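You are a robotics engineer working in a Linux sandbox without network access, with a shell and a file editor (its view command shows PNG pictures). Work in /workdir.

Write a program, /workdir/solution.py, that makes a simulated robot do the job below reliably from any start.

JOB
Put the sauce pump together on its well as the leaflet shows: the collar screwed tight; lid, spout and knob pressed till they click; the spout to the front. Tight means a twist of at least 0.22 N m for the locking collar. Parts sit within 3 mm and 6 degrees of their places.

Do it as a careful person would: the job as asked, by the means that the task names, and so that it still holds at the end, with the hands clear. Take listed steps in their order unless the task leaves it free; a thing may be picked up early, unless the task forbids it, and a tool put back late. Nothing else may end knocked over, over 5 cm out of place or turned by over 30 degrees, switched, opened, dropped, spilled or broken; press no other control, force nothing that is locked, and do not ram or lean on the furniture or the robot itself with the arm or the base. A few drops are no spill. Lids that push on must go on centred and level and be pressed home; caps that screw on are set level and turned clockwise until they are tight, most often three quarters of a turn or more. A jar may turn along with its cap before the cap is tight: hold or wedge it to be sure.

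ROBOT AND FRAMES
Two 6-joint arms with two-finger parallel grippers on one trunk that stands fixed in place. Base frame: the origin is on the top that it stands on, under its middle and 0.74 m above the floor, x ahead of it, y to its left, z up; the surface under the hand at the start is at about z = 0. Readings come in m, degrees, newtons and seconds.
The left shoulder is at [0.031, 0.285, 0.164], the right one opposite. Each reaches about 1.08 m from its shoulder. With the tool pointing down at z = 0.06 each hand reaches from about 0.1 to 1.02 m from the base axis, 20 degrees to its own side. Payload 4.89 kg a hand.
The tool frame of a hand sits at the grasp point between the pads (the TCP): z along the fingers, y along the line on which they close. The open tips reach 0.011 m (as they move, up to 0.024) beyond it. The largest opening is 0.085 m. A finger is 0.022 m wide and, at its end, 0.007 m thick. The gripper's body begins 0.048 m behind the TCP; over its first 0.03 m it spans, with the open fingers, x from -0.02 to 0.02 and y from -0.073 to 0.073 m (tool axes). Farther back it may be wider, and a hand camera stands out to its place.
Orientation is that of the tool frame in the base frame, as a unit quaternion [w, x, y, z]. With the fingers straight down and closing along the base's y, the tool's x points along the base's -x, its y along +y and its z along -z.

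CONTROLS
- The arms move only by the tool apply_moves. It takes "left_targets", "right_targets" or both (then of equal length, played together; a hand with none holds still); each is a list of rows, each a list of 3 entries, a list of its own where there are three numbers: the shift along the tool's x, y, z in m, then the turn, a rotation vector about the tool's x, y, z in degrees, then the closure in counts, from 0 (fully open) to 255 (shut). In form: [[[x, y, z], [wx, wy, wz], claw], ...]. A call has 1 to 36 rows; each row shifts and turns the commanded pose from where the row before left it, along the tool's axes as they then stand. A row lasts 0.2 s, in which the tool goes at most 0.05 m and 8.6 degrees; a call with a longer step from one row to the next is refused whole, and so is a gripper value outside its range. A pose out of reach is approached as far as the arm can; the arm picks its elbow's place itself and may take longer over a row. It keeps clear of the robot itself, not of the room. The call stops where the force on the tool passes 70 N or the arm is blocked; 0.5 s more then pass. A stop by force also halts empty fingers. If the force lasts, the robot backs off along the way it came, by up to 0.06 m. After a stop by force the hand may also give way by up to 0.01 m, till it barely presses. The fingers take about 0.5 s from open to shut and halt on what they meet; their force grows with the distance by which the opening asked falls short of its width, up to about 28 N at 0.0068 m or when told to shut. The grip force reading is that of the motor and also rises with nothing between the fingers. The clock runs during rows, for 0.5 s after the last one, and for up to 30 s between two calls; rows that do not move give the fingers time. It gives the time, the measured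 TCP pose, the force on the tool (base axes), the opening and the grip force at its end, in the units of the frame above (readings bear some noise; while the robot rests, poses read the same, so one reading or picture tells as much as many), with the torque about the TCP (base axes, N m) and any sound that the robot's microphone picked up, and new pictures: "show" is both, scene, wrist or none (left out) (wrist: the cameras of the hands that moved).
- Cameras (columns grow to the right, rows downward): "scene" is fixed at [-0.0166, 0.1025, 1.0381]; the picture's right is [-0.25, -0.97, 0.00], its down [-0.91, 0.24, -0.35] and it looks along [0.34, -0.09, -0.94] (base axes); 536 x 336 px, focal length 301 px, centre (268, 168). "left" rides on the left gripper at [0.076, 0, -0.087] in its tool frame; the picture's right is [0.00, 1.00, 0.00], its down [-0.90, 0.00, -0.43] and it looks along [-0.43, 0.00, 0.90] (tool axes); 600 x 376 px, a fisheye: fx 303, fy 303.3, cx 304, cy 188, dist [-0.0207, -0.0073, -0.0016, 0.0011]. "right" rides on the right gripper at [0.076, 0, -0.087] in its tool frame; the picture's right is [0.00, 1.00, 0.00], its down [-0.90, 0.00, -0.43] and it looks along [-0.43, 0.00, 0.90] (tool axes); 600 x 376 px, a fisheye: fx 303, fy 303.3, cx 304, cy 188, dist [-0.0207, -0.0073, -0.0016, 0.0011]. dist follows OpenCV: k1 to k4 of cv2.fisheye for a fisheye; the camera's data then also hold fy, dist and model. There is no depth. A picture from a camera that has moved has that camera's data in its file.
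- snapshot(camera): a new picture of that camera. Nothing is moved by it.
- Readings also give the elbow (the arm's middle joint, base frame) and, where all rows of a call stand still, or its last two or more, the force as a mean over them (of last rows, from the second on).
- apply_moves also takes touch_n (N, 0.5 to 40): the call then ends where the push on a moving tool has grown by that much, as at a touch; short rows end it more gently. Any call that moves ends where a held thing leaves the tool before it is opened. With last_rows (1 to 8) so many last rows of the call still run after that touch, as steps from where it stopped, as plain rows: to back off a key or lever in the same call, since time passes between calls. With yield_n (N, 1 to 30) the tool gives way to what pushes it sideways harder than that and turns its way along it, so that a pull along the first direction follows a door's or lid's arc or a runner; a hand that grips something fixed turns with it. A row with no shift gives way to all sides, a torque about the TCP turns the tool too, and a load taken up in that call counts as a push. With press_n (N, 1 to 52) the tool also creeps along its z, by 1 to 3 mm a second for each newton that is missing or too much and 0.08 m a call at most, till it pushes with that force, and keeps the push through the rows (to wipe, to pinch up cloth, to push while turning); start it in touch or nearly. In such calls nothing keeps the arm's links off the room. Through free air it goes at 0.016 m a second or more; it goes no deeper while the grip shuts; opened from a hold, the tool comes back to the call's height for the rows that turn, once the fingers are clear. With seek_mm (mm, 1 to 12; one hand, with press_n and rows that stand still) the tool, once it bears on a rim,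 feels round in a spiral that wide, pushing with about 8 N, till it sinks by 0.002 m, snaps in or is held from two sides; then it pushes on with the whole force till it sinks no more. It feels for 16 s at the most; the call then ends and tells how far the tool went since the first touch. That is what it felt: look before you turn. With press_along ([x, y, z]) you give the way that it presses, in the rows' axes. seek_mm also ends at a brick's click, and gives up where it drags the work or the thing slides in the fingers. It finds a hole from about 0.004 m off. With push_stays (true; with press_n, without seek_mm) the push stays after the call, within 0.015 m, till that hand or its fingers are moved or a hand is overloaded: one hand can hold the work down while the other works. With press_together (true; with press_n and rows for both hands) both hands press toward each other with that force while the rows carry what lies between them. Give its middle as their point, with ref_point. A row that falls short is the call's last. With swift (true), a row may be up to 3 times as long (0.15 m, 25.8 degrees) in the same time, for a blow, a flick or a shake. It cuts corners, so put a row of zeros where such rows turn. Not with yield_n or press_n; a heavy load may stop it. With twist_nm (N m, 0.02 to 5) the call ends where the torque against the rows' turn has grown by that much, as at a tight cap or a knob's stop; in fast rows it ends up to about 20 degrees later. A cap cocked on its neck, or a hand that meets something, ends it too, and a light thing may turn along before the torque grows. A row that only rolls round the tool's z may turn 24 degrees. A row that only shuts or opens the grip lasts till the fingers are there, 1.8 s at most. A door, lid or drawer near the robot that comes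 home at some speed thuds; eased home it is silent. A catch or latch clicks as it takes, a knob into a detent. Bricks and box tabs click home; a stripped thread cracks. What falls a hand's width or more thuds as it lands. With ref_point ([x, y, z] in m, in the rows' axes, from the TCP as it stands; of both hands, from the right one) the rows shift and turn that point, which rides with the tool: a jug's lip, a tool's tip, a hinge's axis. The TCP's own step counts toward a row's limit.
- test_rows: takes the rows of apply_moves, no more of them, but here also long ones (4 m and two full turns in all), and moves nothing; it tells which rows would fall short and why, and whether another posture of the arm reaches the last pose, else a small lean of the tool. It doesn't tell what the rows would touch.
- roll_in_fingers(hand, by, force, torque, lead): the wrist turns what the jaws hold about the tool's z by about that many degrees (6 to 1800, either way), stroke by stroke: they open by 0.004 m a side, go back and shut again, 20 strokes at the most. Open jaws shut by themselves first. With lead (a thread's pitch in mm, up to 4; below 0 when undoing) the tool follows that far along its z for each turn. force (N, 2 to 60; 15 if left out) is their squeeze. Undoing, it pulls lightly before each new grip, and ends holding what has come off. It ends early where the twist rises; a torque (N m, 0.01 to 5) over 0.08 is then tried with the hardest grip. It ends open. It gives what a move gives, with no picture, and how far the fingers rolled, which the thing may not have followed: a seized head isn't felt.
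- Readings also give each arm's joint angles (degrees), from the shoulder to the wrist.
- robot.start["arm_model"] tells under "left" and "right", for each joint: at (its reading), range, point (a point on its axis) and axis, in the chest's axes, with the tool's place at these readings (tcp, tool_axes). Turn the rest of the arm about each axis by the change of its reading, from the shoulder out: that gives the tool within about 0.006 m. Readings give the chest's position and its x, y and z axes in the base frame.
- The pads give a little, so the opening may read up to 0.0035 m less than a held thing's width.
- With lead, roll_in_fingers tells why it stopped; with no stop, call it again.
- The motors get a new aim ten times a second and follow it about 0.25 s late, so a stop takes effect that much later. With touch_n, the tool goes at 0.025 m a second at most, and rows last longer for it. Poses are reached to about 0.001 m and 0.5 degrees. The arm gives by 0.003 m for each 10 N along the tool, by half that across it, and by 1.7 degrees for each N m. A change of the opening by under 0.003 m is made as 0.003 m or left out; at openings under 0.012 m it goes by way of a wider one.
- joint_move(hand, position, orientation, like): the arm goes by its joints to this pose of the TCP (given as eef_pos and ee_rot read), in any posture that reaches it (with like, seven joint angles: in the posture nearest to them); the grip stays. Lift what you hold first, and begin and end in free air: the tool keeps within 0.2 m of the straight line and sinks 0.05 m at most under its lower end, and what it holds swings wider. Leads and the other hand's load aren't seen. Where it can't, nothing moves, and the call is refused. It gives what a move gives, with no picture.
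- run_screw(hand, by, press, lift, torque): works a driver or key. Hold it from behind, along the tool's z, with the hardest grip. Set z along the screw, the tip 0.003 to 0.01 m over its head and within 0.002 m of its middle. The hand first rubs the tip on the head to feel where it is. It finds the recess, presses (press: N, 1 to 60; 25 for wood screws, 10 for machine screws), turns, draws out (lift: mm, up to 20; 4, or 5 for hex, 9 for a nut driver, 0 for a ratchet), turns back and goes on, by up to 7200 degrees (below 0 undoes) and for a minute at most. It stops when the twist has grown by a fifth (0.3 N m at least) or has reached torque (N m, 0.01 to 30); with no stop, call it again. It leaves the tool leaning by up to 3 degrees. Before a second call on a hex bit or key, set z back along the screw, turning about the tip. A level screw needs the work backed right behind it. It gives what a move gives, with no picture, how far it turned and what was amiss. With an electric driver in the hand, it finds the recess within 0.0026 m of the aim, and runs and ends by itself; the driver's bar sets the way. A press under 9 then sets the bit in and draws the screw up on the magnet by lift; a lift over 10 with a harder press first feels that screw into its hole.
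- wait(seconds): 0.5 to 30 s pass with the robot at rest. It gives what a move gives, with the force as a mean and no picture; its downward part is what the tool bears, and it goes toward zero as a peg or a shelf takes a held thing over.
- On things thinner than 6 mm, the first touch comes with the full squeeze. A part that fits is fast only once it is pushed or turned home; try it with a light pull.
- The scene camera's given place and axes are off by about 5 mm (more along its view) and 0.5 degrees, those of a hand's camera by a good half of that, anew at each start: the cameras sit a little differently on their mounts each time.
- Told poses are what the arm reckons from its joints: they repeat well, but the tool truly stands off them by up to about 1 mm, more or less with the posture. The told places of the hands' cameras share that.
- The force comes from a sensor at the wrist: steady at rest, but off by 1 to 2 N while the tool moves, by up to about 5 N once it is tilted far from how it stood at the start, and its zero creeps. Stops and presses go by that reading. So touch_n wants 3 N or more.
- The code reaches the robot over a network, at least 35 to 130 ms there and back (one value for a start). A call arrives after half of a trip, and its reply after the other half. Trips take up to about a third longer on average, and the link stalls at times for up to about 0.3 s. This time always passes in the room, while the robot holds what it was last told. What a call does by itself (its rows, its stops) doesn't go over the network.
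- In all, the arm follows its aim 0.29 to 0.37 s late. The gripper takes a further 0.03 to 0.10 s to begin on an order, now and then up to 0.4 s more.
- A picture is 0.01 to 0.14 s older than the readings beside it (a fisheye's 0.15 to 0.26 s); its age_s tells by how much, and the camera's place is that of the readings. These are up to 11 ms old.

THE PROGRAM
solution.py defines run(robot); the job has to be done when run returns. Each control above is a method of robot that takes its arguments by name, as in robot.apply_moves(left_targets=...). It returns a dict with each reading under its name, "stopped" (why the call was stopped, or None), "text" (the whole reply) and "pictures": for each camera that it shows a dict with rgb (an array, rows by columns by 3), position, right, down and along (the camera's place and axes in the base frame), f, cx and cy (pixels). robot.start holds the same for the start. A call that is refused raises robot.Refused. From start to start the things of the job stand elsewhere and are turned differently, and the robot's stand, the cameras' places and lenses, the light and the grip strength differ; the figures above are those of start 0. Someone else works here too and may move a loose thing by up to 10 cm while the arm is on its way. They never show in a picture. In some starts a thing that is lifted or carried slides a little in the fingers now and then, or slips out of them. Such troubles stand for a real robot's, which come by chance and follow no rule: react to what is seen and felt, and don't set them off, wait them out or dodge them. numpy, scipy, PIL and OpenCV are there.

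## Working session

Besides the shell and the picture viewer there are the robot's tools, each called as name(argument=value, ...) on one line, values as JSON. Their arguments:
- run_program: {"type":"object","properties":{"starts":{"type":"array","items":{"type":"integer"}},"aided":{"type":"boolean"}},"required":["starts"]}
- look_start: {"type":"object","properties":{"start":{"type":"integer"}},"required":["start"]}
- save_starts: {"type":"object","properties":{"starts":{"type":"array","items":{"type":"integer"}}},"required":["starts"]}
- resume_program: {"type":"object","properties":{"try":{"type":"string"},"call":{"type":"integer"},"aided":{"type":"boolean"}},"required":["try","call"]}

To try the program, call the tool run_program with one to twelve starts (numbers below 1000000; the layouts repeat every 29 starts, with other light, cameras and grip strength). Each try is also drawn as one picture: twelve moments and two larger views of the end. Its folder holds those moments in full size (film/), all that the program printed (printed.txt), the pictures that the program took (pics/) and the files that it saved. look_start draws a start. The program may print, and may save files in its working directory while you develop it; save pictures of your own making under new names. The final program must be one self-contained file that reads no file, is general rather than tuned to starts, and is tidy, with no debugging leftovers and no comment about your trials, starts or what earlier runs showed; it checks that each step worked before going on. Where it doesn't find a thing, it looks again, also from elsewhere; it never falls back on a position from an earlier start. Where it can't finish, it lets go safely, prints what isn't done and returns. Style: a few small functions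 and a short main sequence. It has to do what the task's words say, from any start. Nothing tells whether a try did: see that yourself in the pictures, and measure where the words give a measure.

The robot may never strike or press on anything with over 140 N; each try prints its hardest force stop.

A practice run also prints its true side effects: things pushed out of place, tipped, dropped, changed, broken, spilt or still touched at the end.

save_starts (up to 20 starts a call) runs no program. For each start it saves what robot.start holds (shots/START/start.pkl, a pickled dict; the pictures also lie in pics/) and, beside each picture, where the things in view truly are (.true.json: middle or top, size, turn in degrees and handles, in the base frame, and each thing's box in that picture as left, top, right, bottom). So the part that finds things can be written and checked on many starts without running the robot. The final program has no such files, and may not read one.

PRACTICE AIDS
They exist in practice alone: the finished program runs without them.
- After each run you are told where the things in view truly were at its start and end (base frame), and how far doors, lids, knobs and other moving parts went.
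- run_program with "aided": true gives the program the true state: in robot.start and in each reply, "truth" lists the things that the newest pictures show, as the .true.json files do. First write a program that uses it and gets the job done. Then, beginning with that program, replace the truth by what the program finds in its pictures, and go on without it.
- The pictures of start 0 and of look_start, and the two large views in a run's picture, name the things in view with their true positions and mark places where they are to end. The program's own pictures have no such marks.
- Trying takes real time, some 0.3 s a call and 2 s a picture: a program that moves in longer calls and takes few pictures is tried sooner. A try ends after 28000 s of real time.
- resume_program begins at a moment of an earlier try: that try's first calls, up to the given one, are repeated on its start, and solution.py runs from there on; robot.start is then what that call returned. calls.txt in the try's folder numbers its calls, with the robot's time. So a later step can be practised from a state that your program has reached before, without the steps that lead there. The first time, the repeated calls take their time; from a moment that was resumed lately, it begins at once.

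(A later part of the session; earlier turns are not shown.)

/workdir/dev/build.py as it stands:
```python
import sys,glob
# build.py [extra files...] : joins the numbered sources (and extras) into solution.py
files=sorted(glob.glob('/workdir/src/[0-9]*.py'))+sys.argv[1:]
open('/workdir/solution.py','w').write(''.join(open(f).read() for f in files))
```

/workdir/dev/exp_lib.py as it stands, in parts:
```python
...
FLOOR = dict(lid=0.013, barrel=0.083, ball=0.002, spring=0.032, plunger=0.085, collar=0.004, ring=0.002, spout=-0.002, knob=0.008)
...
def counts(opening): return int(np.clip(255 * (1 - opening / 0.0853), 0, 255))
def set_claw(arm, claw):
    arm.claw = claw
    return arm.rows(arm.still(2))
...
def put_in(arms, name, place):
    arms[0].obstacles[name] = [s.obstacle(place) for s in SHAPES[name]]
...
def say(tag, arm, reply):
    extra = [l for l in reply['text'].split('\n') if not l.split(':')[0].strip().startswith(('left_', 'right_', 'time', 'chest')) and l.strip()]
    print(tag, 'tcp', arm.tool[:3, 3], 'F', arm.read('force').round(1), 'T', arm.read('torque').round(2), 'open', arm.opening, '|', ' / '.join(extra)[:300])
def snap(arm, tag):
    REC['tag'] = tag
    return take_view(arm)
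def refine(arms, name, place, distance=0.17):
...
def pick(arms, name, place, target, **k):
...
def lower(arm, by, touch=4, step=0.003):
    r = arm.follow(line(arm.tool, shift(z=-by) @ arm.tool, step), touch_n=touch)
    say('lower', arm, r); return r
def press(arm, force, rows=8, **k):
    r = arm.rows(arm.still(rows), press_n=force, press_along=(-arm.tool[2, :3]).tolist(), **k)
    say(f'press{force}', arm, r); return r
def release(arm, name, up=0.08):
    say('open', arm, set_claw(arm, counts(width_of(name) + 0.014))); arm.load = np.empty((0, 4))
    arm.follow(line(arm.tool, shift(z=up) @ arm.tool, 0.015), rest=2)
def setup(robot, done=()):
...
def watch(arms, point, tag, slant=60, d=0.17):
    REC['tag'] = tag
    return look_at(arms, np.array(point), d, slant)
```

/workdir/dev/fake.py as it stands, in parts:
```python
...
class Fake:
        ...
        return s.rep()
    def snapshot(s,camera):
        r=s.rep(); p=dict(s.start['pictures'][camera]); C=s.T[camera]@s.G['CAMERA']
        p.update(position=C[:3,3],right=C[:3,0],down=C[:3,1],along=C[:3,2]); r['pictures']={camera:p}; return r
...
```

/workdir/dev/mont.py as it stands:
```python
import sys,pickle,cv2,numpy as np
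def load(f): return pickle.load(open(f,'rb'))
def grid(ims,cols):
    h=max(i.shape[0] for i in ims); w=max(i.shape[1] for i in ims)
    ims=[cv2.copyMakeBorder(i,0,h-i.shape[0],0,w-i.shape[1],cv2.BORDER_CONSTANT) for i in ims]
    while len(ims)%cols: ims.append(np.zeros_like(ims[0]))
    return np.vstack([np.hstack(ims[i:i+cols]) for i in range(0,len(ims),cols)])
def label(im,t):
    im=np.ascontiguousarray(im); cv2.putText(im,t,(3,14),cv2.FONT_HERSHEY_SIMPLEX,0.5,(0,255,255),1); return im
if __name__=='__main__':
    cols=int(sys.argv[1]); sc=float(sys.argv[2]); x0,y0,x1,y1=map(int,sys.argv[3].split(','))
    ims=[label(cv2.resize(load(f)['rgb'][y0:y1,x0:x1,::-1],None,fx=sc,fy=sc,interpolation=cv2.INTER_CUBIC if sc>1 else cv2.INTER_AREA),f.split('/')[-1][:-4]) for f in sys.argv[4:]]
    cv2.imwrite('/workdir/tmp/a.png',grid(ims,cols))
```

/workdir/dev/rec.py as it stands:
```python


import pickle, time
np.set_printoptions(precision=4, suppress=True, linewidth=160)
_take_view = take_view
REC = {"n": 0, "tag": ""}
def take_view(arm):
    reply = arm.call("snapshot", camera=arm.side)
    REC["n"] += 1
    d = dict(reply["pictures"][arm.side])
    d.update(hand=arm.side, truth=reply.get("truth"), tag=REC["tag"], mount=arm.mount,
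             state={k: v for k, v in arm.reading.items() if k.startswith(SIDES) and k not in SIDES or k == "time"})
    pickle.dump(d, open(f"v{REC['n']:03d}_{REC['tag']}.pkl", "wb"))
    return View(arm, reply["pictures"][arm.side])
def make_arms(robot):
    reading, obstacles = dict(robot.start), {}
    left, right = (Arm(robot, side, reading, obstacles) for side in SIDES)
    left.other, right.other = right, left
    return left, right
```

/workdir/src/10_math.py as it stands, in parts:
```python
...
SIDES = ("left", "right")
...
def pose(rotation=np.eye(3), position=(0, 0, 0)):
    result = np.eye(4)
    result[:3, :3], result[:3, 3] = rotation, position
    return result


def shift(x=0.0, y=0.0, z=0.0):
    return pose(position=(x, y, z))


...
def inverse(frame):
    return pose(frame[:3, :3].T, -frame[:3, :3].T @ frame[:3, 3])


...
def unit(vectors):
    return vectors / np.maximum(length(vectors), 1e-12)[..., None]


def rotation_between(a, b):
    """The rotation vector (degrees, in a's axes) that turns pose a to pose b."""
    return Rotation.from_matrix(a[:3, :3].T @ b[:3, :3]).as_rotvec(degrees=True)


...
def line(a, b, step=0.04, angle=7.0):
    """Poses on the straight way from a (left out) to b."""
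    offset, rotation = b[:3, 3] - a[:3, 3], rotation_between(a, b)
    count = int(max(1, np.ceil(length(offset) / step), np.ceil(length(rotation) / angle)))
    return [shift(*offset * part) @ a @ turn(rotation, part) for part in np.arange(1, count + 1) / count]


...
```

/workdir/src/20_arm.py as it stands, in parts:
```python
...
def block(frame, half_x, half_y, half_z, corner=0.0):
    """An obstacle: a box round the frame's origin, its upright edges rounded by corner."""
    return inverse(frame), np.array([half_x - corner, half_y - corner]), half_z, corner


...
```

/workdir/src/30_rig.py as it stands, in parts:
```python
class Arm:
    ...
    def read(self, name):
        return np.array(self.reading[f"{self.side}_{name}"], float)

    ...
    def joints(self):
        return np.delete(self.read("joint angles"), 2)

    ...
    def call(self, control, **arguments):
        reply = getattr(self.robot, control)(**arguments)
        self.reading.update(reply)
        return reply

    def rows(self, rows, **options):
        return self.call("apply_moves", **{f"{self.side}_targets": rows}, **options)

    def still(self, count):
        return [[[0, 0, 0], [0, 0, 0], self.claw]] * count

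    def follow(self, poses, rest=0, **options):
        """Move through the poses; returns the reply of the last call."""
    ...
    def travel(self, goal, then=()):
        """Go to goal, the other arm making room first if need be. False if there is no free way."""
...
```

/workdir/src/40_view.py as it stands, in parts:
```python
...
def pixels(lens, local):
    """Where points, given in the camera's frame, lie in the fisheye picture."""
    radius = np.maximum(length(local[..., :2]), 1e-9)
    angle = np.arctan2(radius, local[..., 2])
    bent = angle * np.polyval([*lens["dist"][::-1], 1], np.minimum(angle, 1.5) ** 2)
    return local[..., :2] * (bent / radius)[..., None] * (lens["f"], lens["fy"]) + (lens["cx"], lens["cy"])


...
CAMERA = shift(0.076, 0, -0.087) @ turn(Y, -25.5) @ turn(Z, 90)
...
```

run_program(starts=[0], aided=true)

```text
start 0: the program ran to its end; ended at 84 s after 36 calls; force stops 0; side effects: none; picture: runs/009_start0/film.png
truly, at the start (base frame, m): pump barrel middle [0.37, 0.299, 0.048], turned 31.0 degrees; pump spring middle [0.366, 0.1, 0.025], turned -179.0 degrees; pump plunger middle [0.136, 0.312, 0.061], turned -58.0 degrees; portion ring middle [0.133, -0.072, 0.008], turned -16.0 degrees; well lid middle [0.394, -0.158, 0.017], turned 53.0 degrees; locking collar middle [0.164, 0.016, 0.013], turned -168.0 degrees; spout head middle [0.329, -0.295, 0.01], turned 76.0 degrees; pump knob middle [0.371, -0.424, 0.013], turned 164.0 degrees; leaflet middle [0.604, -0.02, 0.133], turned -88.0 degrees
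truly, at the end (base frame, m): pump barrel middle [0.308, 0.001, 0.088], turned -15.0 degrees; valve ball middle [0.269, -0.114, 0.008], turned 93.0 degrees; pump spring middle [0.366, 0.1, 0.025], turned -179.0 degrees; pump plunger middle [0.136, 0.312, 0.061], turned -58.0 degrees; portion ring middle [0.133, -0.072, 0.008], turned -16.0 degrees; well lid middle [0.308, 0.0, 0.109], turned 90.0 degrees; locking collar middle [0.164, 0.016, 0.013], turned -168.0 degrees; spout head middle [0.329, -0.295, 0.01], turned 76.0 degrees; pump knob middle [0.371, -0.424, 0.013], turned 164.0 degrees; leaflet middle [0.604, -0.02, 0.133], turned -88.0 degrees; drying board middle [0.184, 0.236, 0.012], turned -58.0 degrees; drying board middle [0.253, -0.26, 0.011], turned -90.0 degrees
1461 -0.3444] 0.56
plan lid right 0
claw 75 0.06
down tcp [ 0.3945 -0.1579  0.0355] F [-0.2  0.1  0.4] T [ 0.   -0.03  0.02] open 0.06 | right joints allow a turn about the tool's z of: [160.0, -180.0]
grip tcp [ 0.3946 -0.1579  0.0355] F [-0.1 -0.6  3.4] T [ 0.27 -0.01  0.01] open 0.0441 | right joints allow a turn about the tool's z of: [160.0, -180.0]
lift tcp [ 0.394  -0.1577  0.0948] F [ 0.   0.7 -1.7] T [-0.1  -0.01  0.01] open 0.0441 | right joints allow a turn about the tool's z of: [160.0, -180.0]
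seat z 0.12464127310826256
lower tcp [ 0.3085 -0.0002  0.1289] F [-0.1  0.2 -1.5] T [-0.03 -0.02  0.01] open 0.0441 | right joints allow a turn about the tool's z of: [170.0, -170.0] / stopped in row 10 (right hand): the force on the tool changed by as much as was asked; the commanded pose now lies on the row's line, as far along as the tool got
press10 tcp [0.3087 0.0002 0.1285] F [-1.9 -0.8  7.9] T [-0.11 -0.05  0.02] open 0.0441 | right joints allow a turn about the tool's z of: [170.0, -170.0]
press20 tcp [0.3084 0.     0.125 ] F [-4.3 -0.6 17. ] T [-0.03 -0.07  0.02] open 0.0441 | right joints allow a turn about the tool's z of: [170.0, -170.0] / heard: snap
press35 tcp [0.3084 0.0001 0.1249] F [-6.6 -6.6 32.8] T [-0.18  0.03  0.03] open 0.0441 | right joints allow a turn about the tool's z of: [170.0, -170.0]
open tcp [0.3084 0.0001 0.1249] F [ 0.  -0.3  0.1] T [0.03 0.   0.03] open 0.0583 | right joints allow a turn about the tool's z of: [170.0, -170.0]
refine barrel [ 0.853   0.0603 -0.0305] 0.4
plan barrel left 0
claw 81 0.0583
down tcp [0.3706 0.2988 0.1053] F [ 0.  -0.6  0.3] T [0.08 0.01 0.  ] open 0.0583 | left joints allow a turn about the tool's z of: [170.0, -170.0]
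grip tcp [0.3704 0.2988 0.1054] F [ 0.3 -0.5  0.3] T [0.07 0.04 0.  ] open 0.0403 | left joints allow a turn about the tool's z of: [170.0, -170.0]
lift tcp [0.3705 0.2988 0.165 ] F [ 0.6  0.  -1.5] T [ 0.02  0.09 -0.03] open 0.0403 | left joints allow a turn about the tool's z of: [170.0, -170.0]
seat z 0.14292706919908357
lower tcp [0.3075 0.0003 0.1479] F [ 0.5 -0.5  1. ] T [0.03 0.07 0.  ] open 0.0403 | left joints allow a turn about the tool's z of: [170.0, -170.0] / stopped in row 34 (left hand): the force on the tool changed by as much as was asked; the commanded pose now lies on the row's line, as far along as the tool got
open tcp [0.3075 0.0003 0.1478] F [ 0.6 -0.3  0.2] T [0.03 0.09 0.  ] open 0.056 | left joints allow a turn about the tool's z of: [170.0, -170.0]
```

```bash
cd /workdir && cat runs/009_start0/calls.txt | cut -c1-110 | tail -40; python3 dev/mont.py 3 0.9 0,0,600,376 runs/009_start0/v*_{held,over,on,in}.pkl
```

```text
1 3.6 s apply_moves
2 3.8 s snapshot
3 9.2 s apply_moves
4 9.3 s snapshot
5 11.4 s apply_moves
6 16.0 s apply_moves
7 18.2 s apply_moves
8 19.6 s apply_moves
9 22.1 s apply_moves
10 22.2 s snapshot
11 25.4 s apply_moves
12 25.5 s snapshot
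13 28.4 s apply_moves
14 30.9 s apply_moves
15 33.2 s apply_moves
16 35.6 s apply_moves
17 37.9 s apply_moves
18 40.3 s apply_moves
19 43.9 s apply_moves
20 44.1 s snapshot
21 47.5 s apply_moves
22 50.9 s apply_moves
23 51.1 s snapshot
24 53.5 s apply_moves
25 56.5 s apply_moves
26 59.3 s apply_moves
27 61.5 s apply_moves
28 63.5 s apply_moves
29 66.0 s apply_moves
30 66.1 s snapshot
31 68.7 s apply_moves
32 71.9 s apply_moves
33 72.0 s snapshot
34 79.8 s apply_moves
35 81.2 s apply_moves
36 83.6 s apply_movesTraceback (most recent call last):
  File "/workdir/dev/mont.py", line 12, in <module>
    ims=[label(cv2.resize(load(f)['rgb'][y0:y1,x0:x1,::-1],None,fx=sc,fy=sc,interpolation=cv2.INTER_CUBIC if sc>1 else cv2.INTER_AREA),f.split('/')[-1][:-4]) for f in sys.argv[4:]]
                          ~~~~^^^
  File "/workdir/dev/mont.py", line 2, in load
    def load(f): return pickle.load(open(f,'rb'))
                                    ~~~~^^^^^^^^
FileNotFoundError: [Errno 2] No such file or directory: 'runs/009_start0/v*_on.pkl'
```

View /workdir/tmp/a.png

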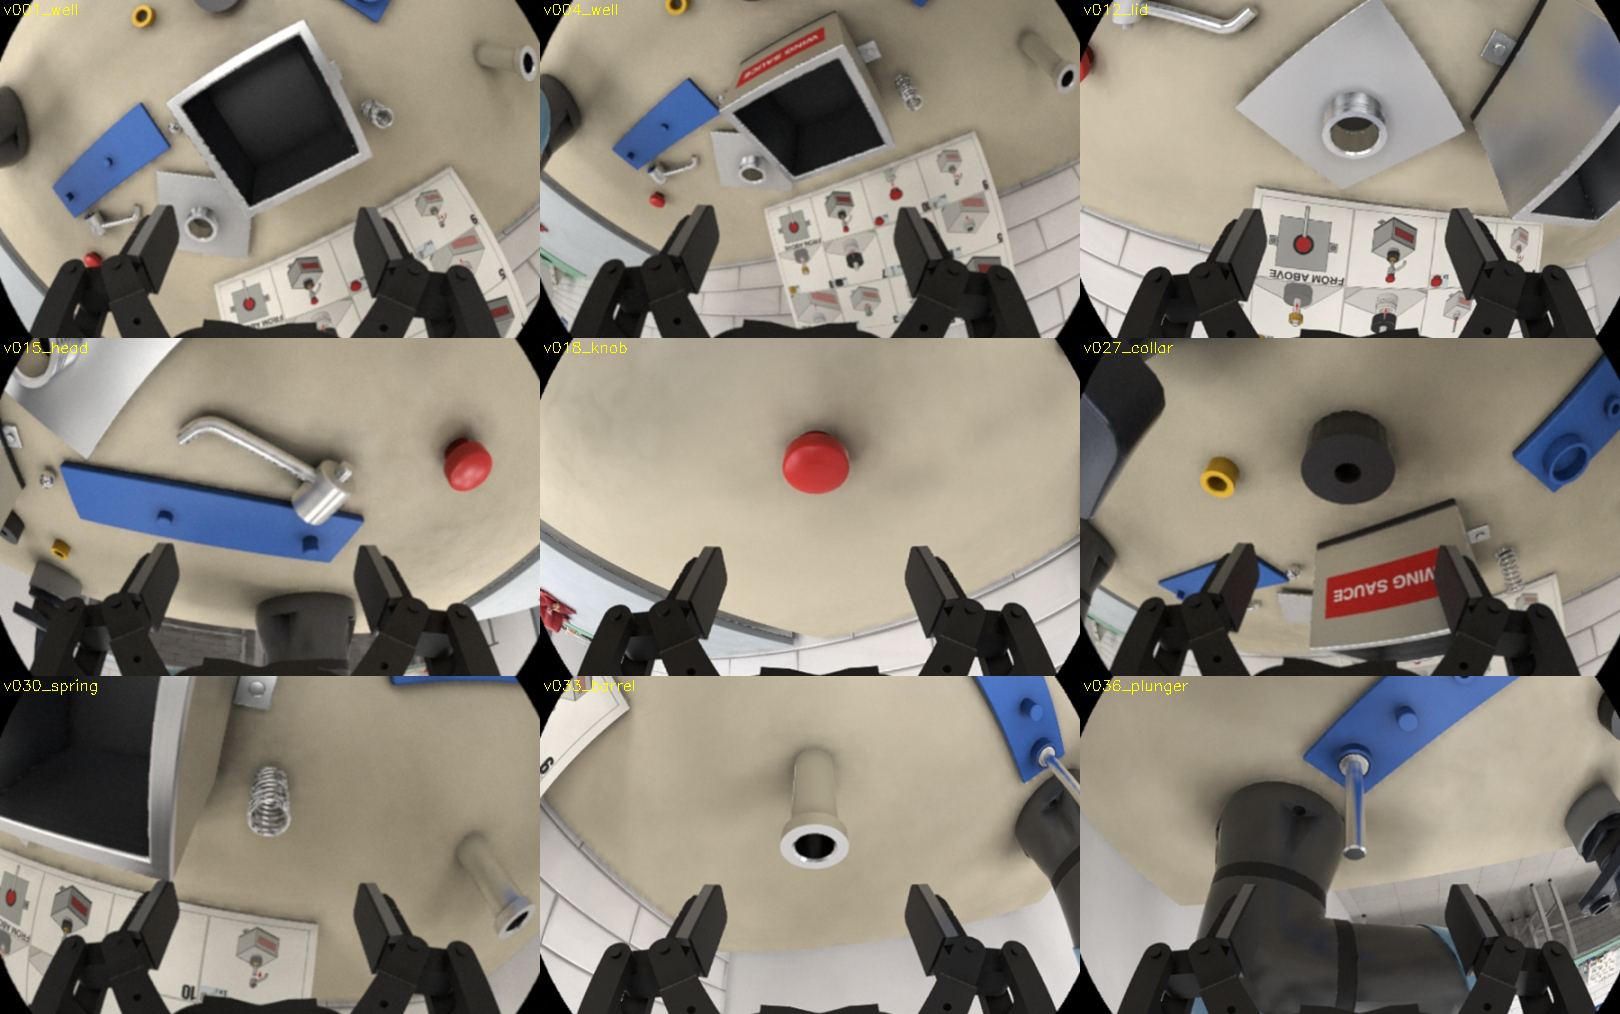

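```bash
cd /workdir && python3 dev/mont.py 2 1.2 0,0,600,376 runs/009_start0/v*_{held,over}.pkl
```

```text
(no output)
```

View /workdir/tmp/a.png

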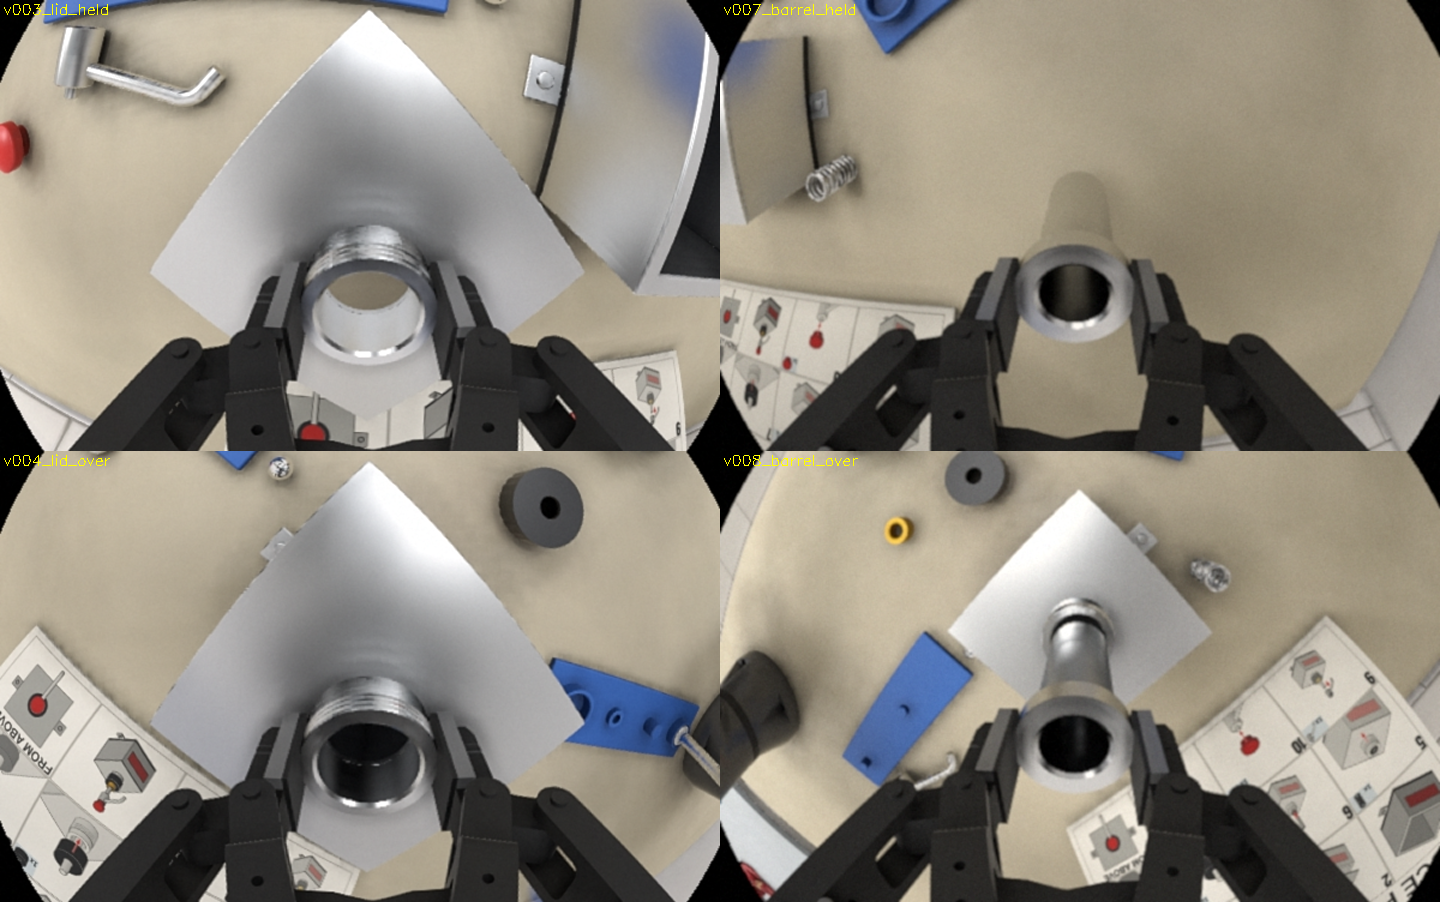

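```bash
cd /workdir && cat > dev/e2.py <<'EOF'
def run(robot):
    arms, P = setup(robot, done=('lid', 'barrel')); W = P['well']; ob = arms[0].obstacles
    arms[0].claw = 81; arms[1].claw = 81
    put_in(arms, 'lid', W @ shift(z=0.092)); put_in(arms, 'barrel', W @ shift(z=0.0405))
    ob['stack'] = ob.pop('lid') + ob.pop('barrel')
    watch(arms, (0.308, 0, 0.125), 'barrel_in', 60, 0.17)
    name = 'ball'; P[name] = refine(arms, name, P[name]); put_in(arms, name, P[name])
    arm, pp = pick(arms, name, P[name], W @ shift(z=0.1355))
    arm.travel(shift(z=0.015) @ pp, [pp]); snap(arm, name + '_over')
    arm.follow(line(arm.tool, shift(z=0.001) @ pp, 0.005), rest=2)
    release(arm, name, 0.03); say('after', arm, arm.call('wait', seconds=0.5))
    watch(arms, (0.308, 0, 0.135), 'ball_in', 0, 0.13)
    name = 'spring'; P[name] = refine(arms, name, P[name]); put_in(arms, name, P[name])
    arm, pp = pick(arms, name, P[name], W @ shift(z=0.1355))
    arm.travel(shift(z=0.012) @ pp, [pp]); snap(arm, name + '_over')
    lower(arm, 0.012 + 0.030, touch=3)
    release(arm, name, 0.03); say('after', arm, arm.call('wait', seconds=0.5))
    watch(arms, (0.308, 0, 0.135), 'spring_in', 0, 0.13)
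    name = 'plunger'; P[name] = refine(arms, name, P[name], 0.2); put_in(arms, name, P[name])
    arm, pp = pick(arms, name, P[name], W @ shift(z=0.1355))
    arm.travel(shift(z=0.012) @ pp, [pp]); snap(arm, name + '_over'); print('entry z', pp[2, 3])
    lower(arm, 0.08, touch=3)
    for i in range(3): say('deeper', arm, arm.follow([shift(z=-0.004) @ arm.tool], rest=4))
    say('back', arm, arm.follow([shift(z=0.012) @ arm.tool], rest=4))
    release(arm, name, 0.05)
    ob['stack'] += [block(W @ shift(z=0.17), 0.007, 0.007, 0.05, 0.007)]
    watch(arms, (0.308, 0, 0.16), 'plunger_in', 60, 0.2)
EOF
python3 dev/build.py dev/rec.py dev/exp_lib.py dev/e2.py && sed -i 's/^    def snapshot/    def wait(s,seconds): return s.rep()\n    def snapshot/' dev/fake.py && sed -i 's/if not l.split(.:.)\[0\].strip().startswith((.left_., .right_., .time., .chest.))/if not l.split(":")[0].strip().startswith(("left", "right", "time", "chest"))/' dev/exp_lib.py && python3 dev/build.py dev/rec.py dev/exp_lib.py dev/e2.py && python3 dev/fake.py 0 | grep -E "plan|start|Err"
```

```text
plan ball left 0
plan spring right 0
plan plunger right 0
start 0 time 109 calls 63
```

resume_program(try="009_start0", call=36, aided=true)

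```text
start 0: the program crashed; ended at 84 s after 0 calls; force stops 0; side effects: none; picture: runs/010_start0/film.png
truly, at the start (base frame, m): pump barrel middle [0.37, 0.299, 0.048], turned 31.0 degrees; pump spring middle [0.366, 0.1, 0.025], turned -179.0 degrees; pump plunger middle [0.136, 0.312, 0.061], turned -58.0 degrees; portion ring middle [0.133, -0.072, 0.008], turned -16.0 degrees; well lid middle [0.394, -0.158, 0.017], turned 53.0 degrees; locking collar middle [0.164, 0.016, 0.013], turned -168.0 degrees; spout head middle [0.329, -0.295, 0.01], turned 76.0 degrees; pump knob middle [0.371, -0.424, 0.013], turned 164.0 degrees; leaflet middle [0.604, -0.02, 0.133], turned -88.0 degrees
truly, at the end (base frame, m): pump barrel middle [0.308, 0.001, 0.088], turned -15.0 degrees; valve ball middle [0.269, -0.114, 0.008], turned 93.0 degrees; pump spring middle [0.366, 0.1, 0.025], turned -179.0 degrees; pump plunger middle [0.136, 0.312, 0.061], turned -58.0 degrees; portion ring middle [0.133, -0.072, 0.008], turned -16.0 degrees; well lid middle [0.308, 0.0, 0.109], turned 90.0 degrees; locking collar middle [0.164, 0.016, 0.013], turned -168.0 degrees; spout head middle [0.329, -0.295, 0.01], turned 76.0 degrees; pump knob middle [0.371, -0.424, 0.013], turned 164.0 degrees; leaflet middle [0.604, -0.02, 0.133], turned -88.0 degrees; drying board middle [0.184, 0.236, 0.012], turned -58.0 degrees; drying board middle [0.253, -0.26, 0.011], turned -90.0 degrees
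Traceback (most recent call last):
  File "solution.py", line 820, in run
    watch(arms, (0.308, 0, 0.125), 'barrel_in', 60, 0.17)
    ~~~~~^^^^^^^^^^^^^^^^^^^^^^^^^^^^^^^^^^^^^^^^^^^^^^^^
  File "solution.py", line 814, in watch
    return look_at(arms, np.array(point), d, slant)
  File "solution.py", line 463, in look_at
    if attempts < 12 and sight(arm, joints, around).min() > 0:
                         ~~~~~^^^^^^^^^^^^^^^^^^^^^
  File "solution.py", line 405, in sight
    across, down = (pixels(arm.robot.start["pictures"][arm.side], local) - (304, 0)).T
                           ~~~~~~~~~~~~~~~~~~~~~~~~~~~^^^^^^^^^^
KeyError: 'left'
```

```bash
cd /workdir && cat > dev/t7.py <<'EOF'
exec(open('/workdir/dev/off.py').read())
R=[]
for s in range(40):
    st=load(f'shots/{s}/start.pkl')
    for h in SIDES:
        p=st['pictures'][h]; T=pose(Rotation.from_quat(np.roll(st[h+'_ee_rot'],-1)).as_matrix(),st[h+'_eef_pos'])
        C=inverse(T)@pose(np.column_stack([p[n] for n in('right','down','along')]),p['position'])
        R.append([*C[:3,3]*1000,*rotation_between(CAMERA,C),p['f'],p['fy'],p['cx'],p['cy'],*p['dist']])
R=np.array(R); print(R.min(0)); print(R.max(0))
EOF
python3 dev/t7.py
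```

```text
[ 75.6     -0.5    -86.5     -0.1247  -0.0974  -0.1377 303.     303.3    304.     188.      -0.0207  -0.0073  -0.0016   0.0011]
[ 77.5      0.5714 -85.0002   0.129    0.1568   0.1569 303.     303.3    304.     188.      -0.0207  -0.0073  -0.0016   0.0011]
```

```bash
cd /workdir && python3 - <<'EOF'
import re
s=open('src/40_view.py').read()
s=s.replace('''    across, down = (pixels(arm.robot.start["pictures"][arm.side], local) - (304, 0)).T
    good = (np.abs(across) < 255) & (down > 15) & (down < np.where(np.abs(across) < 65, 320, 220))
''','''    across, down = unit(local[:, :2]).T * np.degrees(np.arccos(unit(local)[:, 2]))
    good = (np.abs(across) < 49) & (down > -33) & (down < np.where(np.abs(across) < 12, 25, 6))
''')
open('src/40_view.py','w').write(s)
EOF
python3 dev/build.py dev/rec.py dev/exp_lib.py dev/e2.py && python3 dev/fake.py 0 | grep -E "plan|start|Err"
```

```text
plan ball left 0
plan spring right 0
plan plunger right 0
start 0 time 109 calls 63
```

resume_program(try="009_start0", call=36, aided=true)

```text
start 0: the program ran to its end; ended at 207 s after 61 calls; force stops 0; side effects: none; picture: runs/011_start0/film.png
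truly, at the start (base frame, m): pump barrel middle [0.37, 0.299, 0.048], turned 31.0 degrees; pump spring middle [0.366, 0.1, 0.025], turned -179.0 degrees; pump plunger middle [0.136, 0.312, 0.061], turned -58.0 degrees; portion ring middle [0.133, -0.072, 0.008], turned -16.0 degrees; well lid middle [0.394, -0.158, 0.017], turned 53.0 degrees; locking collar middle [0.164, 0.016, 0.013], turned -168.0 degrees; spout head middle [0.329, -0.295, 0.01], turned 76.0 degrees; pump knob middle [0.371, -0.424, 0.013], turned 164.0 degrees; leaflet middle [0.604, -0.02, 0.133], turned -88.0 degrees
truly, at the end (base frame, m): pump barrel middle [0.307, 0.0, 0.088], turned -15.0 degrees; valve ball middle [0.307, 0.0, 0.05], turned 135.0 degrees; pump plunger middle [0.308, 0.0, 0.151], turned -88.0 degrees; portion ring middle [0.133, -0.072, 0.008], turned -16.0 degrees; well lid middle [0.308, 0.0, 0.109], turned 90.0 degrees; locking collar middle [0.164, 0.016, 0.013], turned -168.0 degrees; spout head middle [0.329, -0.295, 0.01], turned 76.0 degrees; pump knob middle [0.371, -0.424, 0.013], turned 164.0 degrees; drying board middle [0.253, -0.26, 0.011], turned -90.0 degrees; leaflet middle [0.604, -0.02, 0.133], turned -88.0 degrees; drying board middle [0.184, 0.236, 0.012], turned -58.0 degrees
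refine ball [-0.4539 -0.0113 -0.265 ] 0.4
plan ball right 0
claw 159 0.0325
down tcp [ 0.269  -0.1147  0.0262] F [-0.1  0.1  0.6] T [ 0.03 -0.06  0.03] open 0.0325 | 
grip tcp [ 0.2689 -0.1147  0.0263] F [-0.4 -0.4  1.1] T [ 0.04 -0.04  0.02] open 0.0159 | 
lift tcp [ 0.2684 -0.1148  0.0859] F [0.  0.  0.2] T [ 0.02  0.   -0.01] open 0.0159 | 
open tcp [0.308  0.0004 0.1634] F [0.2 0.2 0.2] T [-0.01  0.02  0.02] open 0.0299 | heard: thud
after tcp [ 0.3085 -0.      0.193 ] F [0.1 0.2 0. ] T [-0.03  0.01  0.01] open 0.0299 | 
refine spring [ 0.1974  0.4113 -0.4354] 0.49
plan spring right 0
claw 141 0.038
down tcp [0.3663 0.0999 0.0558] F [-0.2 -0.1  0.2] T [ 0.03 -0.02  0.02] open 0.038 | 
grip tcp [0.3663 0.1    0.0561] F [ 0.3 -0.1  0.8] T [0.04 0.03 0.03] open 0.0232 | 
lift tcp [0.3663 0.0999 0.1162] F [ 0.2 -0.3 -0.4] T [ 0.04  0.02 -0.01] open 0.0232 | 
lower tcp [0.3078 0.0006 0.1611] F [-0.2  0.   0.5] T [-0.01 -0.02  0.03] open 0.0232 | 
open tcp [0.3078 0.0006 0.161 ] F [-0.5  0.1  0.5] T [-0.03 -0.05  0.03] open 0.036 | 
after tcp [0.3077 0.0008 0.1908] F [0.1 0.3 0.3] T [-0.04 -0.01  0.  ] open 0.036 | 
refine plunger [ 0.7636  0.2593 -0.2558] 0.54
plan plunger right 0
claw 168 0.0293
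down tcp [0.1366 0.3119 0.1173] F [0.5 0.1 0.5] T [0.01 0.06 0.03] open 0.0293 | 
grip tcp [0.1366 0.3119 0.1174] F [-0.1 -0.1  0.6] T [0.03 0.03 0.02] open 0.0139 | 
lift tcp [0.1366 0.3125 0.177 ] F [-0.2  0.3 -0.4] T [-0.04 -0.05 -0.01] open 0.0139 | 
entry z 0.24499443451326397
lower tcp [ 0.3075 -0.0003  0.2073] F [0.3 0.1 1. ] T [ 0.01 -0.02  0.04] open 0.0139 | stopped in row 19 (right hand): the force on the tool changed by as much as was asked; the commanded pose now lies on the row's line, as far along as the tool got
deeper tcp [ 0.3075 -0.0007  0.2072] F [-0.1  0.6 10.1] T [0.02 0.03 0.02] open 0.0139 | 
deeper tcp [ 0.3072 -0.0005  0.2069] F [ 0.8 -0.3 18.3] T [0.02 0.08 0.03] open 0.0139 | 
deeper tcp [ 0.3076 -0.0005  0.2026] F [-0.4  0.1 16.5] T [0.02 0.02 0.03] open 0.0139 | 
back tcp [ 0.3068 -0.0009  0.2076] F [ 0.4  0.5 -0.5] T [-0.05  0.04  0.01] open 0.0139 | 
open tcp [ 0.3068 -0.0009  0.2076] F [0.3 0.5 0. ] T [-0.06  0.03  0.  ] open 0.0267 |
```

```bash
cd /workdir && tail -3 runs/011_start0/calls.txt; python3 dev/mont.py 3 0.9 100,0,500,376 runs/011_start0/v*_{held,over,in}.pkl; python3 dev/mont.py 5 0.9 110,60,490,376 runs/011_start0/v*_{held,over,in}.pkl
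```

```text
95 203.7 s apply_moves
96 206.6 s apply_moves
97 206.7 s snapshot
```

View /workdir/tmp/a.png

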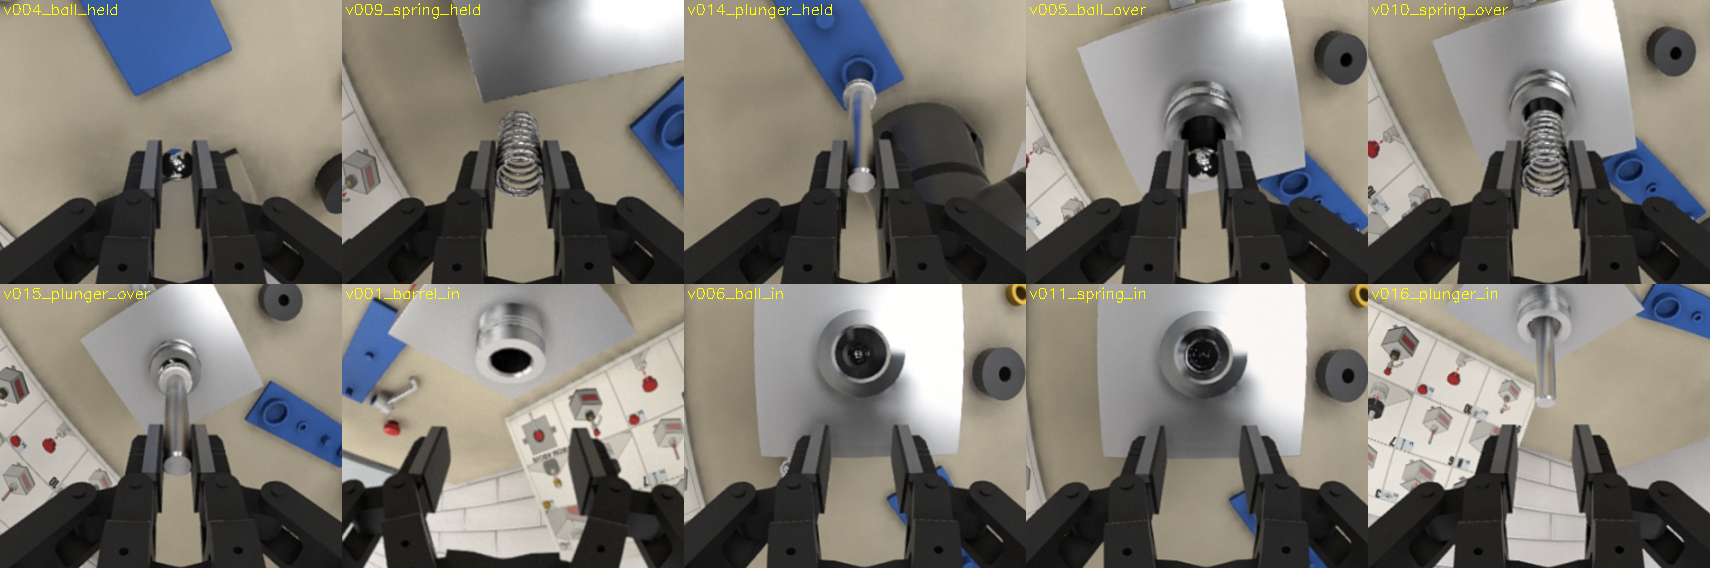

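```bash
cd /workdir && cat > dev/e3.py <<'EOF'
def run(robot):
    arms, P = setup(robot, done=('lid', 'barrel', 'ball', 'spring', 'plunger')); W = P['well']; ob = arms[0].obstacles
    for a in arms: a.claw = counts(a.opening)
    put_in(arms, 'lid', W @ shift(z=0.092)); put_in(arms, 'barrel', W @ shift(z=0.0405)); put_in(arms, 'plunger', W @ shift(z=0.0985))
    ob['stack'] = ob.pop('lid') + ob.pop('barrel') + ob.pop('plunger')
    FLOOR['collar'] = 0.012
    name = 'collar'; P[name] = refine(arms, name, P[name]); put_in(arms, name, P[name])
    arm, pp = pick(arms, name, P[name], W @ shift(z=0.115))
    arm.travel(shift(z=0.1) @ pp, [pp]); snap(arm, name + '_over'); print('z for bottom at 0.115', pp[2, 3], arm.joints)
    lower(arm, 0.11, touch=3); snap(arm, name + '_in')
    press(arm, 6)
    for i in range(12):
        if not -140 < arm.joints[5] < 140:
            set_claw(arm, counts(0.062)); arm.rows([[[0, 0, 0], [0, 0, -24], arm.claw]] * 11 + arm.still(1)); say('regrip', arm, set_claw(arm, 255))
        r = arm.rows([[[0, 0, 0], [0, 0, 15], 255]] * 3 + arm.still(2), press_n=5, twist_nm=0.3)
        say(f'turn {arm.joints[5]}', arm, r)
        if r['stopped']: break
    release(arm, name, 0.09)
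    watch(arms, (0.308, 0, 0.15), 'collar_in', 65, 0.18)
EOF
python3 dev/build.py dev/rec.py dev/exp_lib.py dev/e3.py
```

```text
(no output)
```

resume_program(try="011_start0", call=97, aided=true)

```text
start 0: the program ran to its end; ended at 284 s after 37 calls; force stops 0; side effects: none; picture: runs/012_start0/film.png
truly, at the start (base frame, m): pump barrel middle [0.37, 0.299, 0.048], turned 31.0 degrees; pump spring middle [0.366, 0.1, 0.025], turned -179.0 degrees; pump plunger middle [0.136, 0.312, 0.061], turned -58.0 degrees; portion ring middle [0.133, -0.072, 0.008], turned -16.0 degrees; well lid middle [0.394, -0.158, 0.017], turned 53.0 degrees; locking collar middle [0.164, 0.016, 0.013], turned -168.0 degrees; spout head middle [0.329, -0.295, 0.01], turned 76.0 degrees; pump knob middle [0.371, -0.424, 0.013], turned 164.0 degrees; leaflet middle [0.604, -0.02, 0.133], turned -88.0 degrees
truly, at the end (base frame, m): pump barrel middle [0.308, 0.0, 0.088], turned -15.0 degrees; pump spring middle [0.308, 0.001, 0.073], turned 166.0 degrees; pump plunger middle [0.307, 0.0, 0.151], turned -80.0 degrees; portion ring middle [0.133, -0.072, 0.008], turned -16.0 degrees; well lid middle [0.308, 0.0, 0.109], turned 90.0 degrees; locking collar middle [0.308, 0.0, 0.133], turned 12.0 degrees; spout head middle [0.329, -0.295, 0.01], turned 76.0 degrees; pump knob middle [0.371, -0.424, 0.013], turned 164.0 degrees; drying board middle [0.253, -0.26, 0.011], turned -90.0 degrees; leaflet middle [0.604, -0.02, 0.133], turned -88.0 degrees; drying board middle [0.184, 0.236, 0.012], turned -58.0 degrees
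refine collar [-0.3609  0.24    0.4625] 0.56
plan collar right 0
claw 51 0.0679
down tcp [0.1634 0.0158 0.0335] F [0.5 0.5 0.7] T [-0.06  0.06  0.03] open 0.0679 | 
grip tcp [0.1633 0.0158 0.0335] F [-0.1  0.5  0.3] T [-0.05 -0.04  0.03] open 0.0528 | 
lift tcp [0.1631 0.0156 0.0938] F [ 0.2  0.7 -0.1] T [-0.08  0.03 -0.01] open 0.0528 | 
z for bottom at 0.115 0.14779739770658057 [ 43.3  -1.3 106.1 104.8  89.7  -1.6]
lower tcp [0.3084 0.0005 0.1585] F [ 0.1 -0.3  1. ] T [0.02 0.05 0.02] open 0.0528 | stopped in row 32 (right hand): the force on the tool changed by as much as was asked; the commanded pose now lies on the row's line, as far along as the tool got
press6 tcp [0.3084 0.0004 0.1584] F [-0.9 -0.9  6. ] T [-0.04 -0.03  0.02] open 0.0528 | 
turn 43.4 tcp [0.3084 0.0004 0.1583] F [-0.2 -0.2  3.3] T [-0.05  0.02  0.04] open 0.0528 | 
turn 88.4 tcp [0.308  0.0002 0.1575] F [-2.1 -0.1  4.2] T [-0.03  0.07  0.04] open 0.0528 | 
turn 133.6 tcp [0.3083 0.0003 0.1571] F [-0.5 -0.6  5.6] T [-0.05  0.05  0.06] open 0.0528 | 
turn 175.3 tcp [0.3086 0.0005 0.1568] F [ 0.1 -0.4  3.3] T [-0.03  0.07  0.05] open 0.0528 | 
regrip tcp [0.308  0.0002 0.1559] F [0.5 0.4 0.9] T [-0.05  0.05  0.01] open 0.0525 | 
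turn -43.7 tcp [0.3082 0.0003 0.1555] F [-1.  -0.7  5.9] T [-0.11  0.    0.04] open 0.0525 | 
turn 1.4 tcp [0.3083 0.0002 0.1551] F [-0.6 -0.4  3.1] T [-0.14 -0.17  0.05] open 0.0525 | 
turn 46.4 tcp [0.3083 0.     0.1547] F [-0.8 -0.9  6.4] T [-0.01  0.05  0.1 ] open 0.0525 | 
turn 91.4 tcp [ 0.3083 -0.      0.1545] F [-1.8 -4.1  4.5] T [-0.01 -0.05  0.13] open 0.0525 | 
turn 136.3 tcp [ 0.308  -0.0001  0.1546] F [-1.8 -3.5  4.4] T [-0.06 -0.01  0.1 ] open 0.0525 | 
turn 175.2 tcp [ 0.3079 -0.      0.1545] F [-2.4 -4.2  6.6] T [-0.01 -0.09  0.15] open 0.0525 | 
regrip tcp [ 0.3083 -0.      0.1548] F [-1.1 -4.2  7.5] T [-0.03  0.03  0.01] open 0.0513 | 
turn -44.0 tcp [ 0.3081 -0.0001  0.1545] F [-0.9 -3.6  4.7] T [-0.06  0.03  0.11] open 0.0513 | 
turn 0.8 tcp [ 0.3079 -0.      0.1543] F [-1.3 -4.4  4.9] T [ 0.08 -0.01  0.1 ] open 0.0513 | 
open tcp [ 0.3078 -0.      0.1549] F [0.2 0.2 2.2] T [0.   0.05 0.02] open 0.0664 |
```

```bash
cd /workdir && tail -27 runs/012_start0/calls.txt | tr '\n' ';'; python3 dev/mont.py 2 1.2 0,0,600,376 runs/012_start0/v*_{held,over,in}.pkl; python3 - <<'EOF'
import pickle,glob
for f in sorted(glob.glob('/workdir/runs/012_start0/v*.pkl')):
    d=pickle.load(open(f,'rb')); print(f[-22:],[o for o in d['truth'] if 'collar' in o['name']], d['state'].get('right_grip_force'))
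EOF
```

```text
108 232.3 s apply_moves;109 232.4 s snapshot;110 239.7 s apply_moves;111 239.8 s snapshot;112 242.5 s apply_moves;113 244.3 s apply_moves;114 246.1 s apply_moves;115 247.9 s apply_moves;116 249.3 s apply_moves;117 250.7 s apply_moves;118 253.8 s apply_moves;119 255.2 s apply_moves;120 257.0 s apply_moves;121 258.8 s apply_moves;122 260.6 s apply_moves;123 262.4 s apply_moves;124 264.2 s apply_moves;125 265.6 s apply_moves;126 267.4 s apply_moves;127 270.6 s apply_moves;128 272.7 s apply_moves;129 274.6 s apply_moves;130 277.2 s apply_moves;131 279.0 s apply_moves;132 281.4 s apply_moves;133 284.1 s apply_moves;134 284.2 s snapshot;start0/v001_collar.pkl [{'name': 'locking collar', 'centre': [0.164, 0.016, 0.013], 'size': [0.051, 0.051, 0.025], 'yaw': -168.0, 'tilt': 0, 'foot_top_z': [0.0, 0.025]}] 0.1
start0/v002_collar.pkl [{'name': 'locking collar', 'centre': [0.164, 0.016, 0.013], 'size': [0.051, 0.051, 0.025], 'yaw': -168.0, 'tilt': 0, 'foot_top_z': [0.0, 0.025]}] 0.1
0/v003_collar_held.pkl [{'name': 'locking collar', 'centre': [0.163, 0.016, 0.073], 'size': [0.051, 0.051, 0.025], 'yaw': -168.0, 'tilt': 0, 'foot_top_z': [0.06, 0.086]}] 28.0
0/v004_collar_over.pkl [{'name': 'locking collar', 'centre': [0.309, 0.001, 0.226], 'size': [0.051, 0.051, 0.025], 'yaw': -180.0, 'tilt': 1, 'foot_top_z': [0.213, 0.239]}] 27.3
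rt0/v005_collar_in.pkl [{'name': 'locking collar', 'centre': [0.308, 0.001, 0.137], 'size': [0.051, 0.051, 0.025], 'yaw': -180.0, 'tilt': 4, 'foot_top_z': [0.123, 0.152]}] 27.3
rt0/v006_collar_in.pkl [{'name': 'locking collar', 'centre': [0.308, 0.0, 0.133], 'size': [0.051, 0.051, 0.025], 'yaw': 12.0, 'tilt': 0, 'foot_top_z': [0.12, 0.145]}] 0.0
```

View /workdir/tmp/a.png

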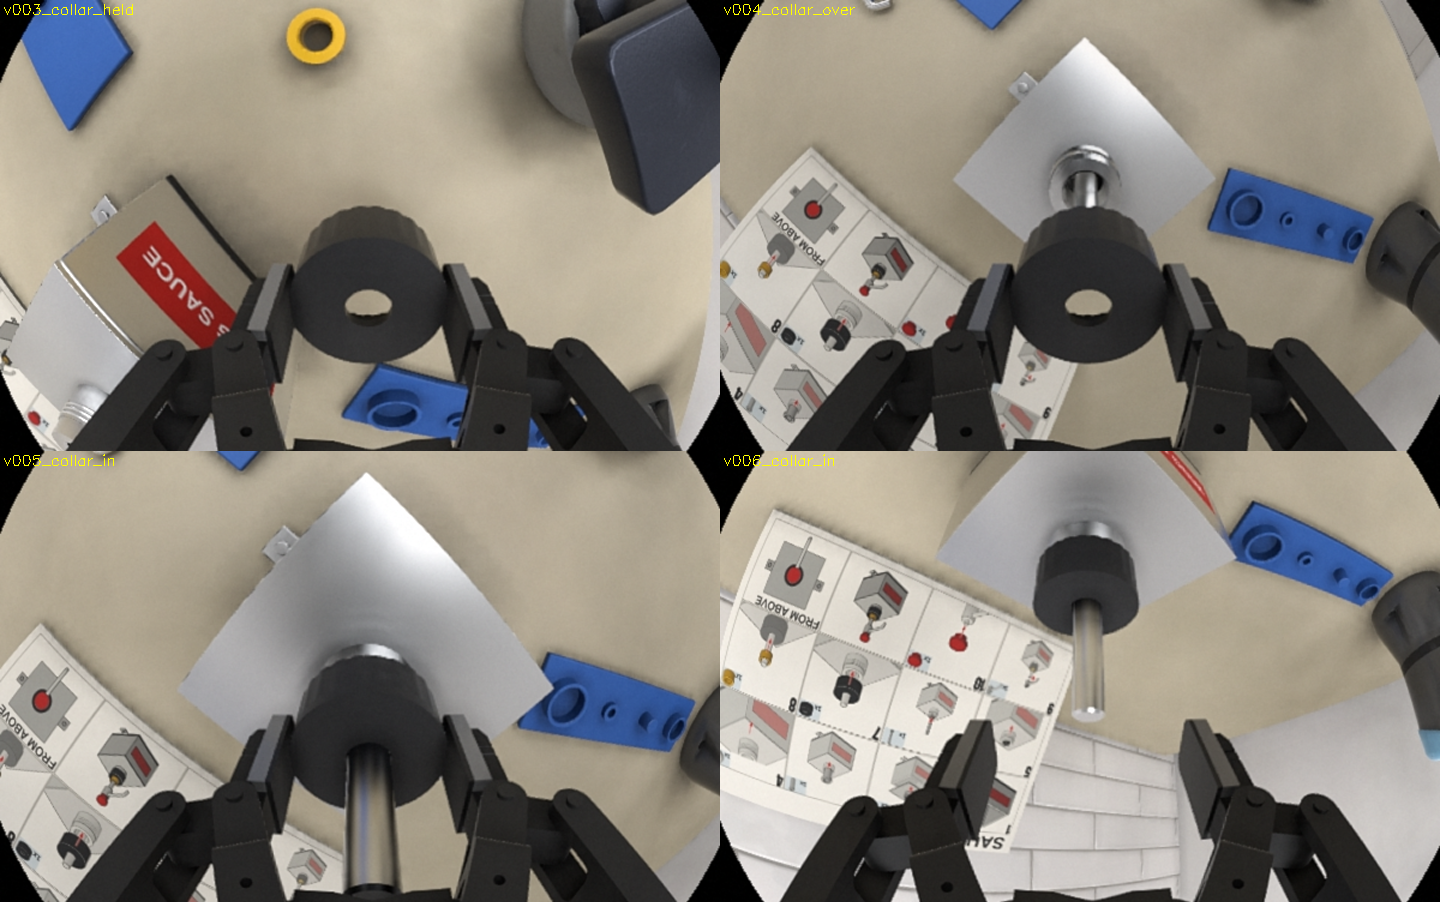

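```bash
cd /workdir && cat > dev/e4.py <<'EOF'
def tr(arm, name):
    r = arm.call('snapshot', camera=arm.side)
    return [(o['centre'], o['yaw'], o['tilt'], o['foot_top_z']) for o in r['truth'] if name in o['name']]
def run(robot):
    arms, P = setup(robot, done=('lid', 'barrel', 'ball', 'spring', 'plunger')); W = P['well']; ob = arms[0].obstacles
    for a in arms: a.claw = counts(a.opening)
    arm = arms[1]
    say('up', arm, arm.follow([shift(z=0.002) @ arm.tool], rest=2))
    for k in range(4):
        set_claw(arm, counts(0.062)); back = -150 - arm.joints[5]
        arm.rows([[[0, 0, 0], [0, 0, back / 14], arm.claw]] * 14 + arm.still(1)); say('regrip', arm, set_claw(arm, 255))
        for i in range(5):
            r = arm.rows([[[0, 0, 0], [0, 0, 15], 255]] * 4 + arm.still(2), twist_nm=0.3)
            say(f'turn {arm.joints[5]}', arm, r)
            if r['stopped']: break
        print(tr(arm, 'collar'))
        if r['stopped']: break
    for i in range(5):
        r = arm.rows([[[0, 0, 0], [0, 0, 4], 255]] + arm.still(3))
        say(f'more {arm.joints[5]}', arm, r)
    print(tr(arm, 'collar'))
EOF
python3 dev/build.py dev/rec.py dev/exp_lib.py dev/e4.py
```

```text
(no output)
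```

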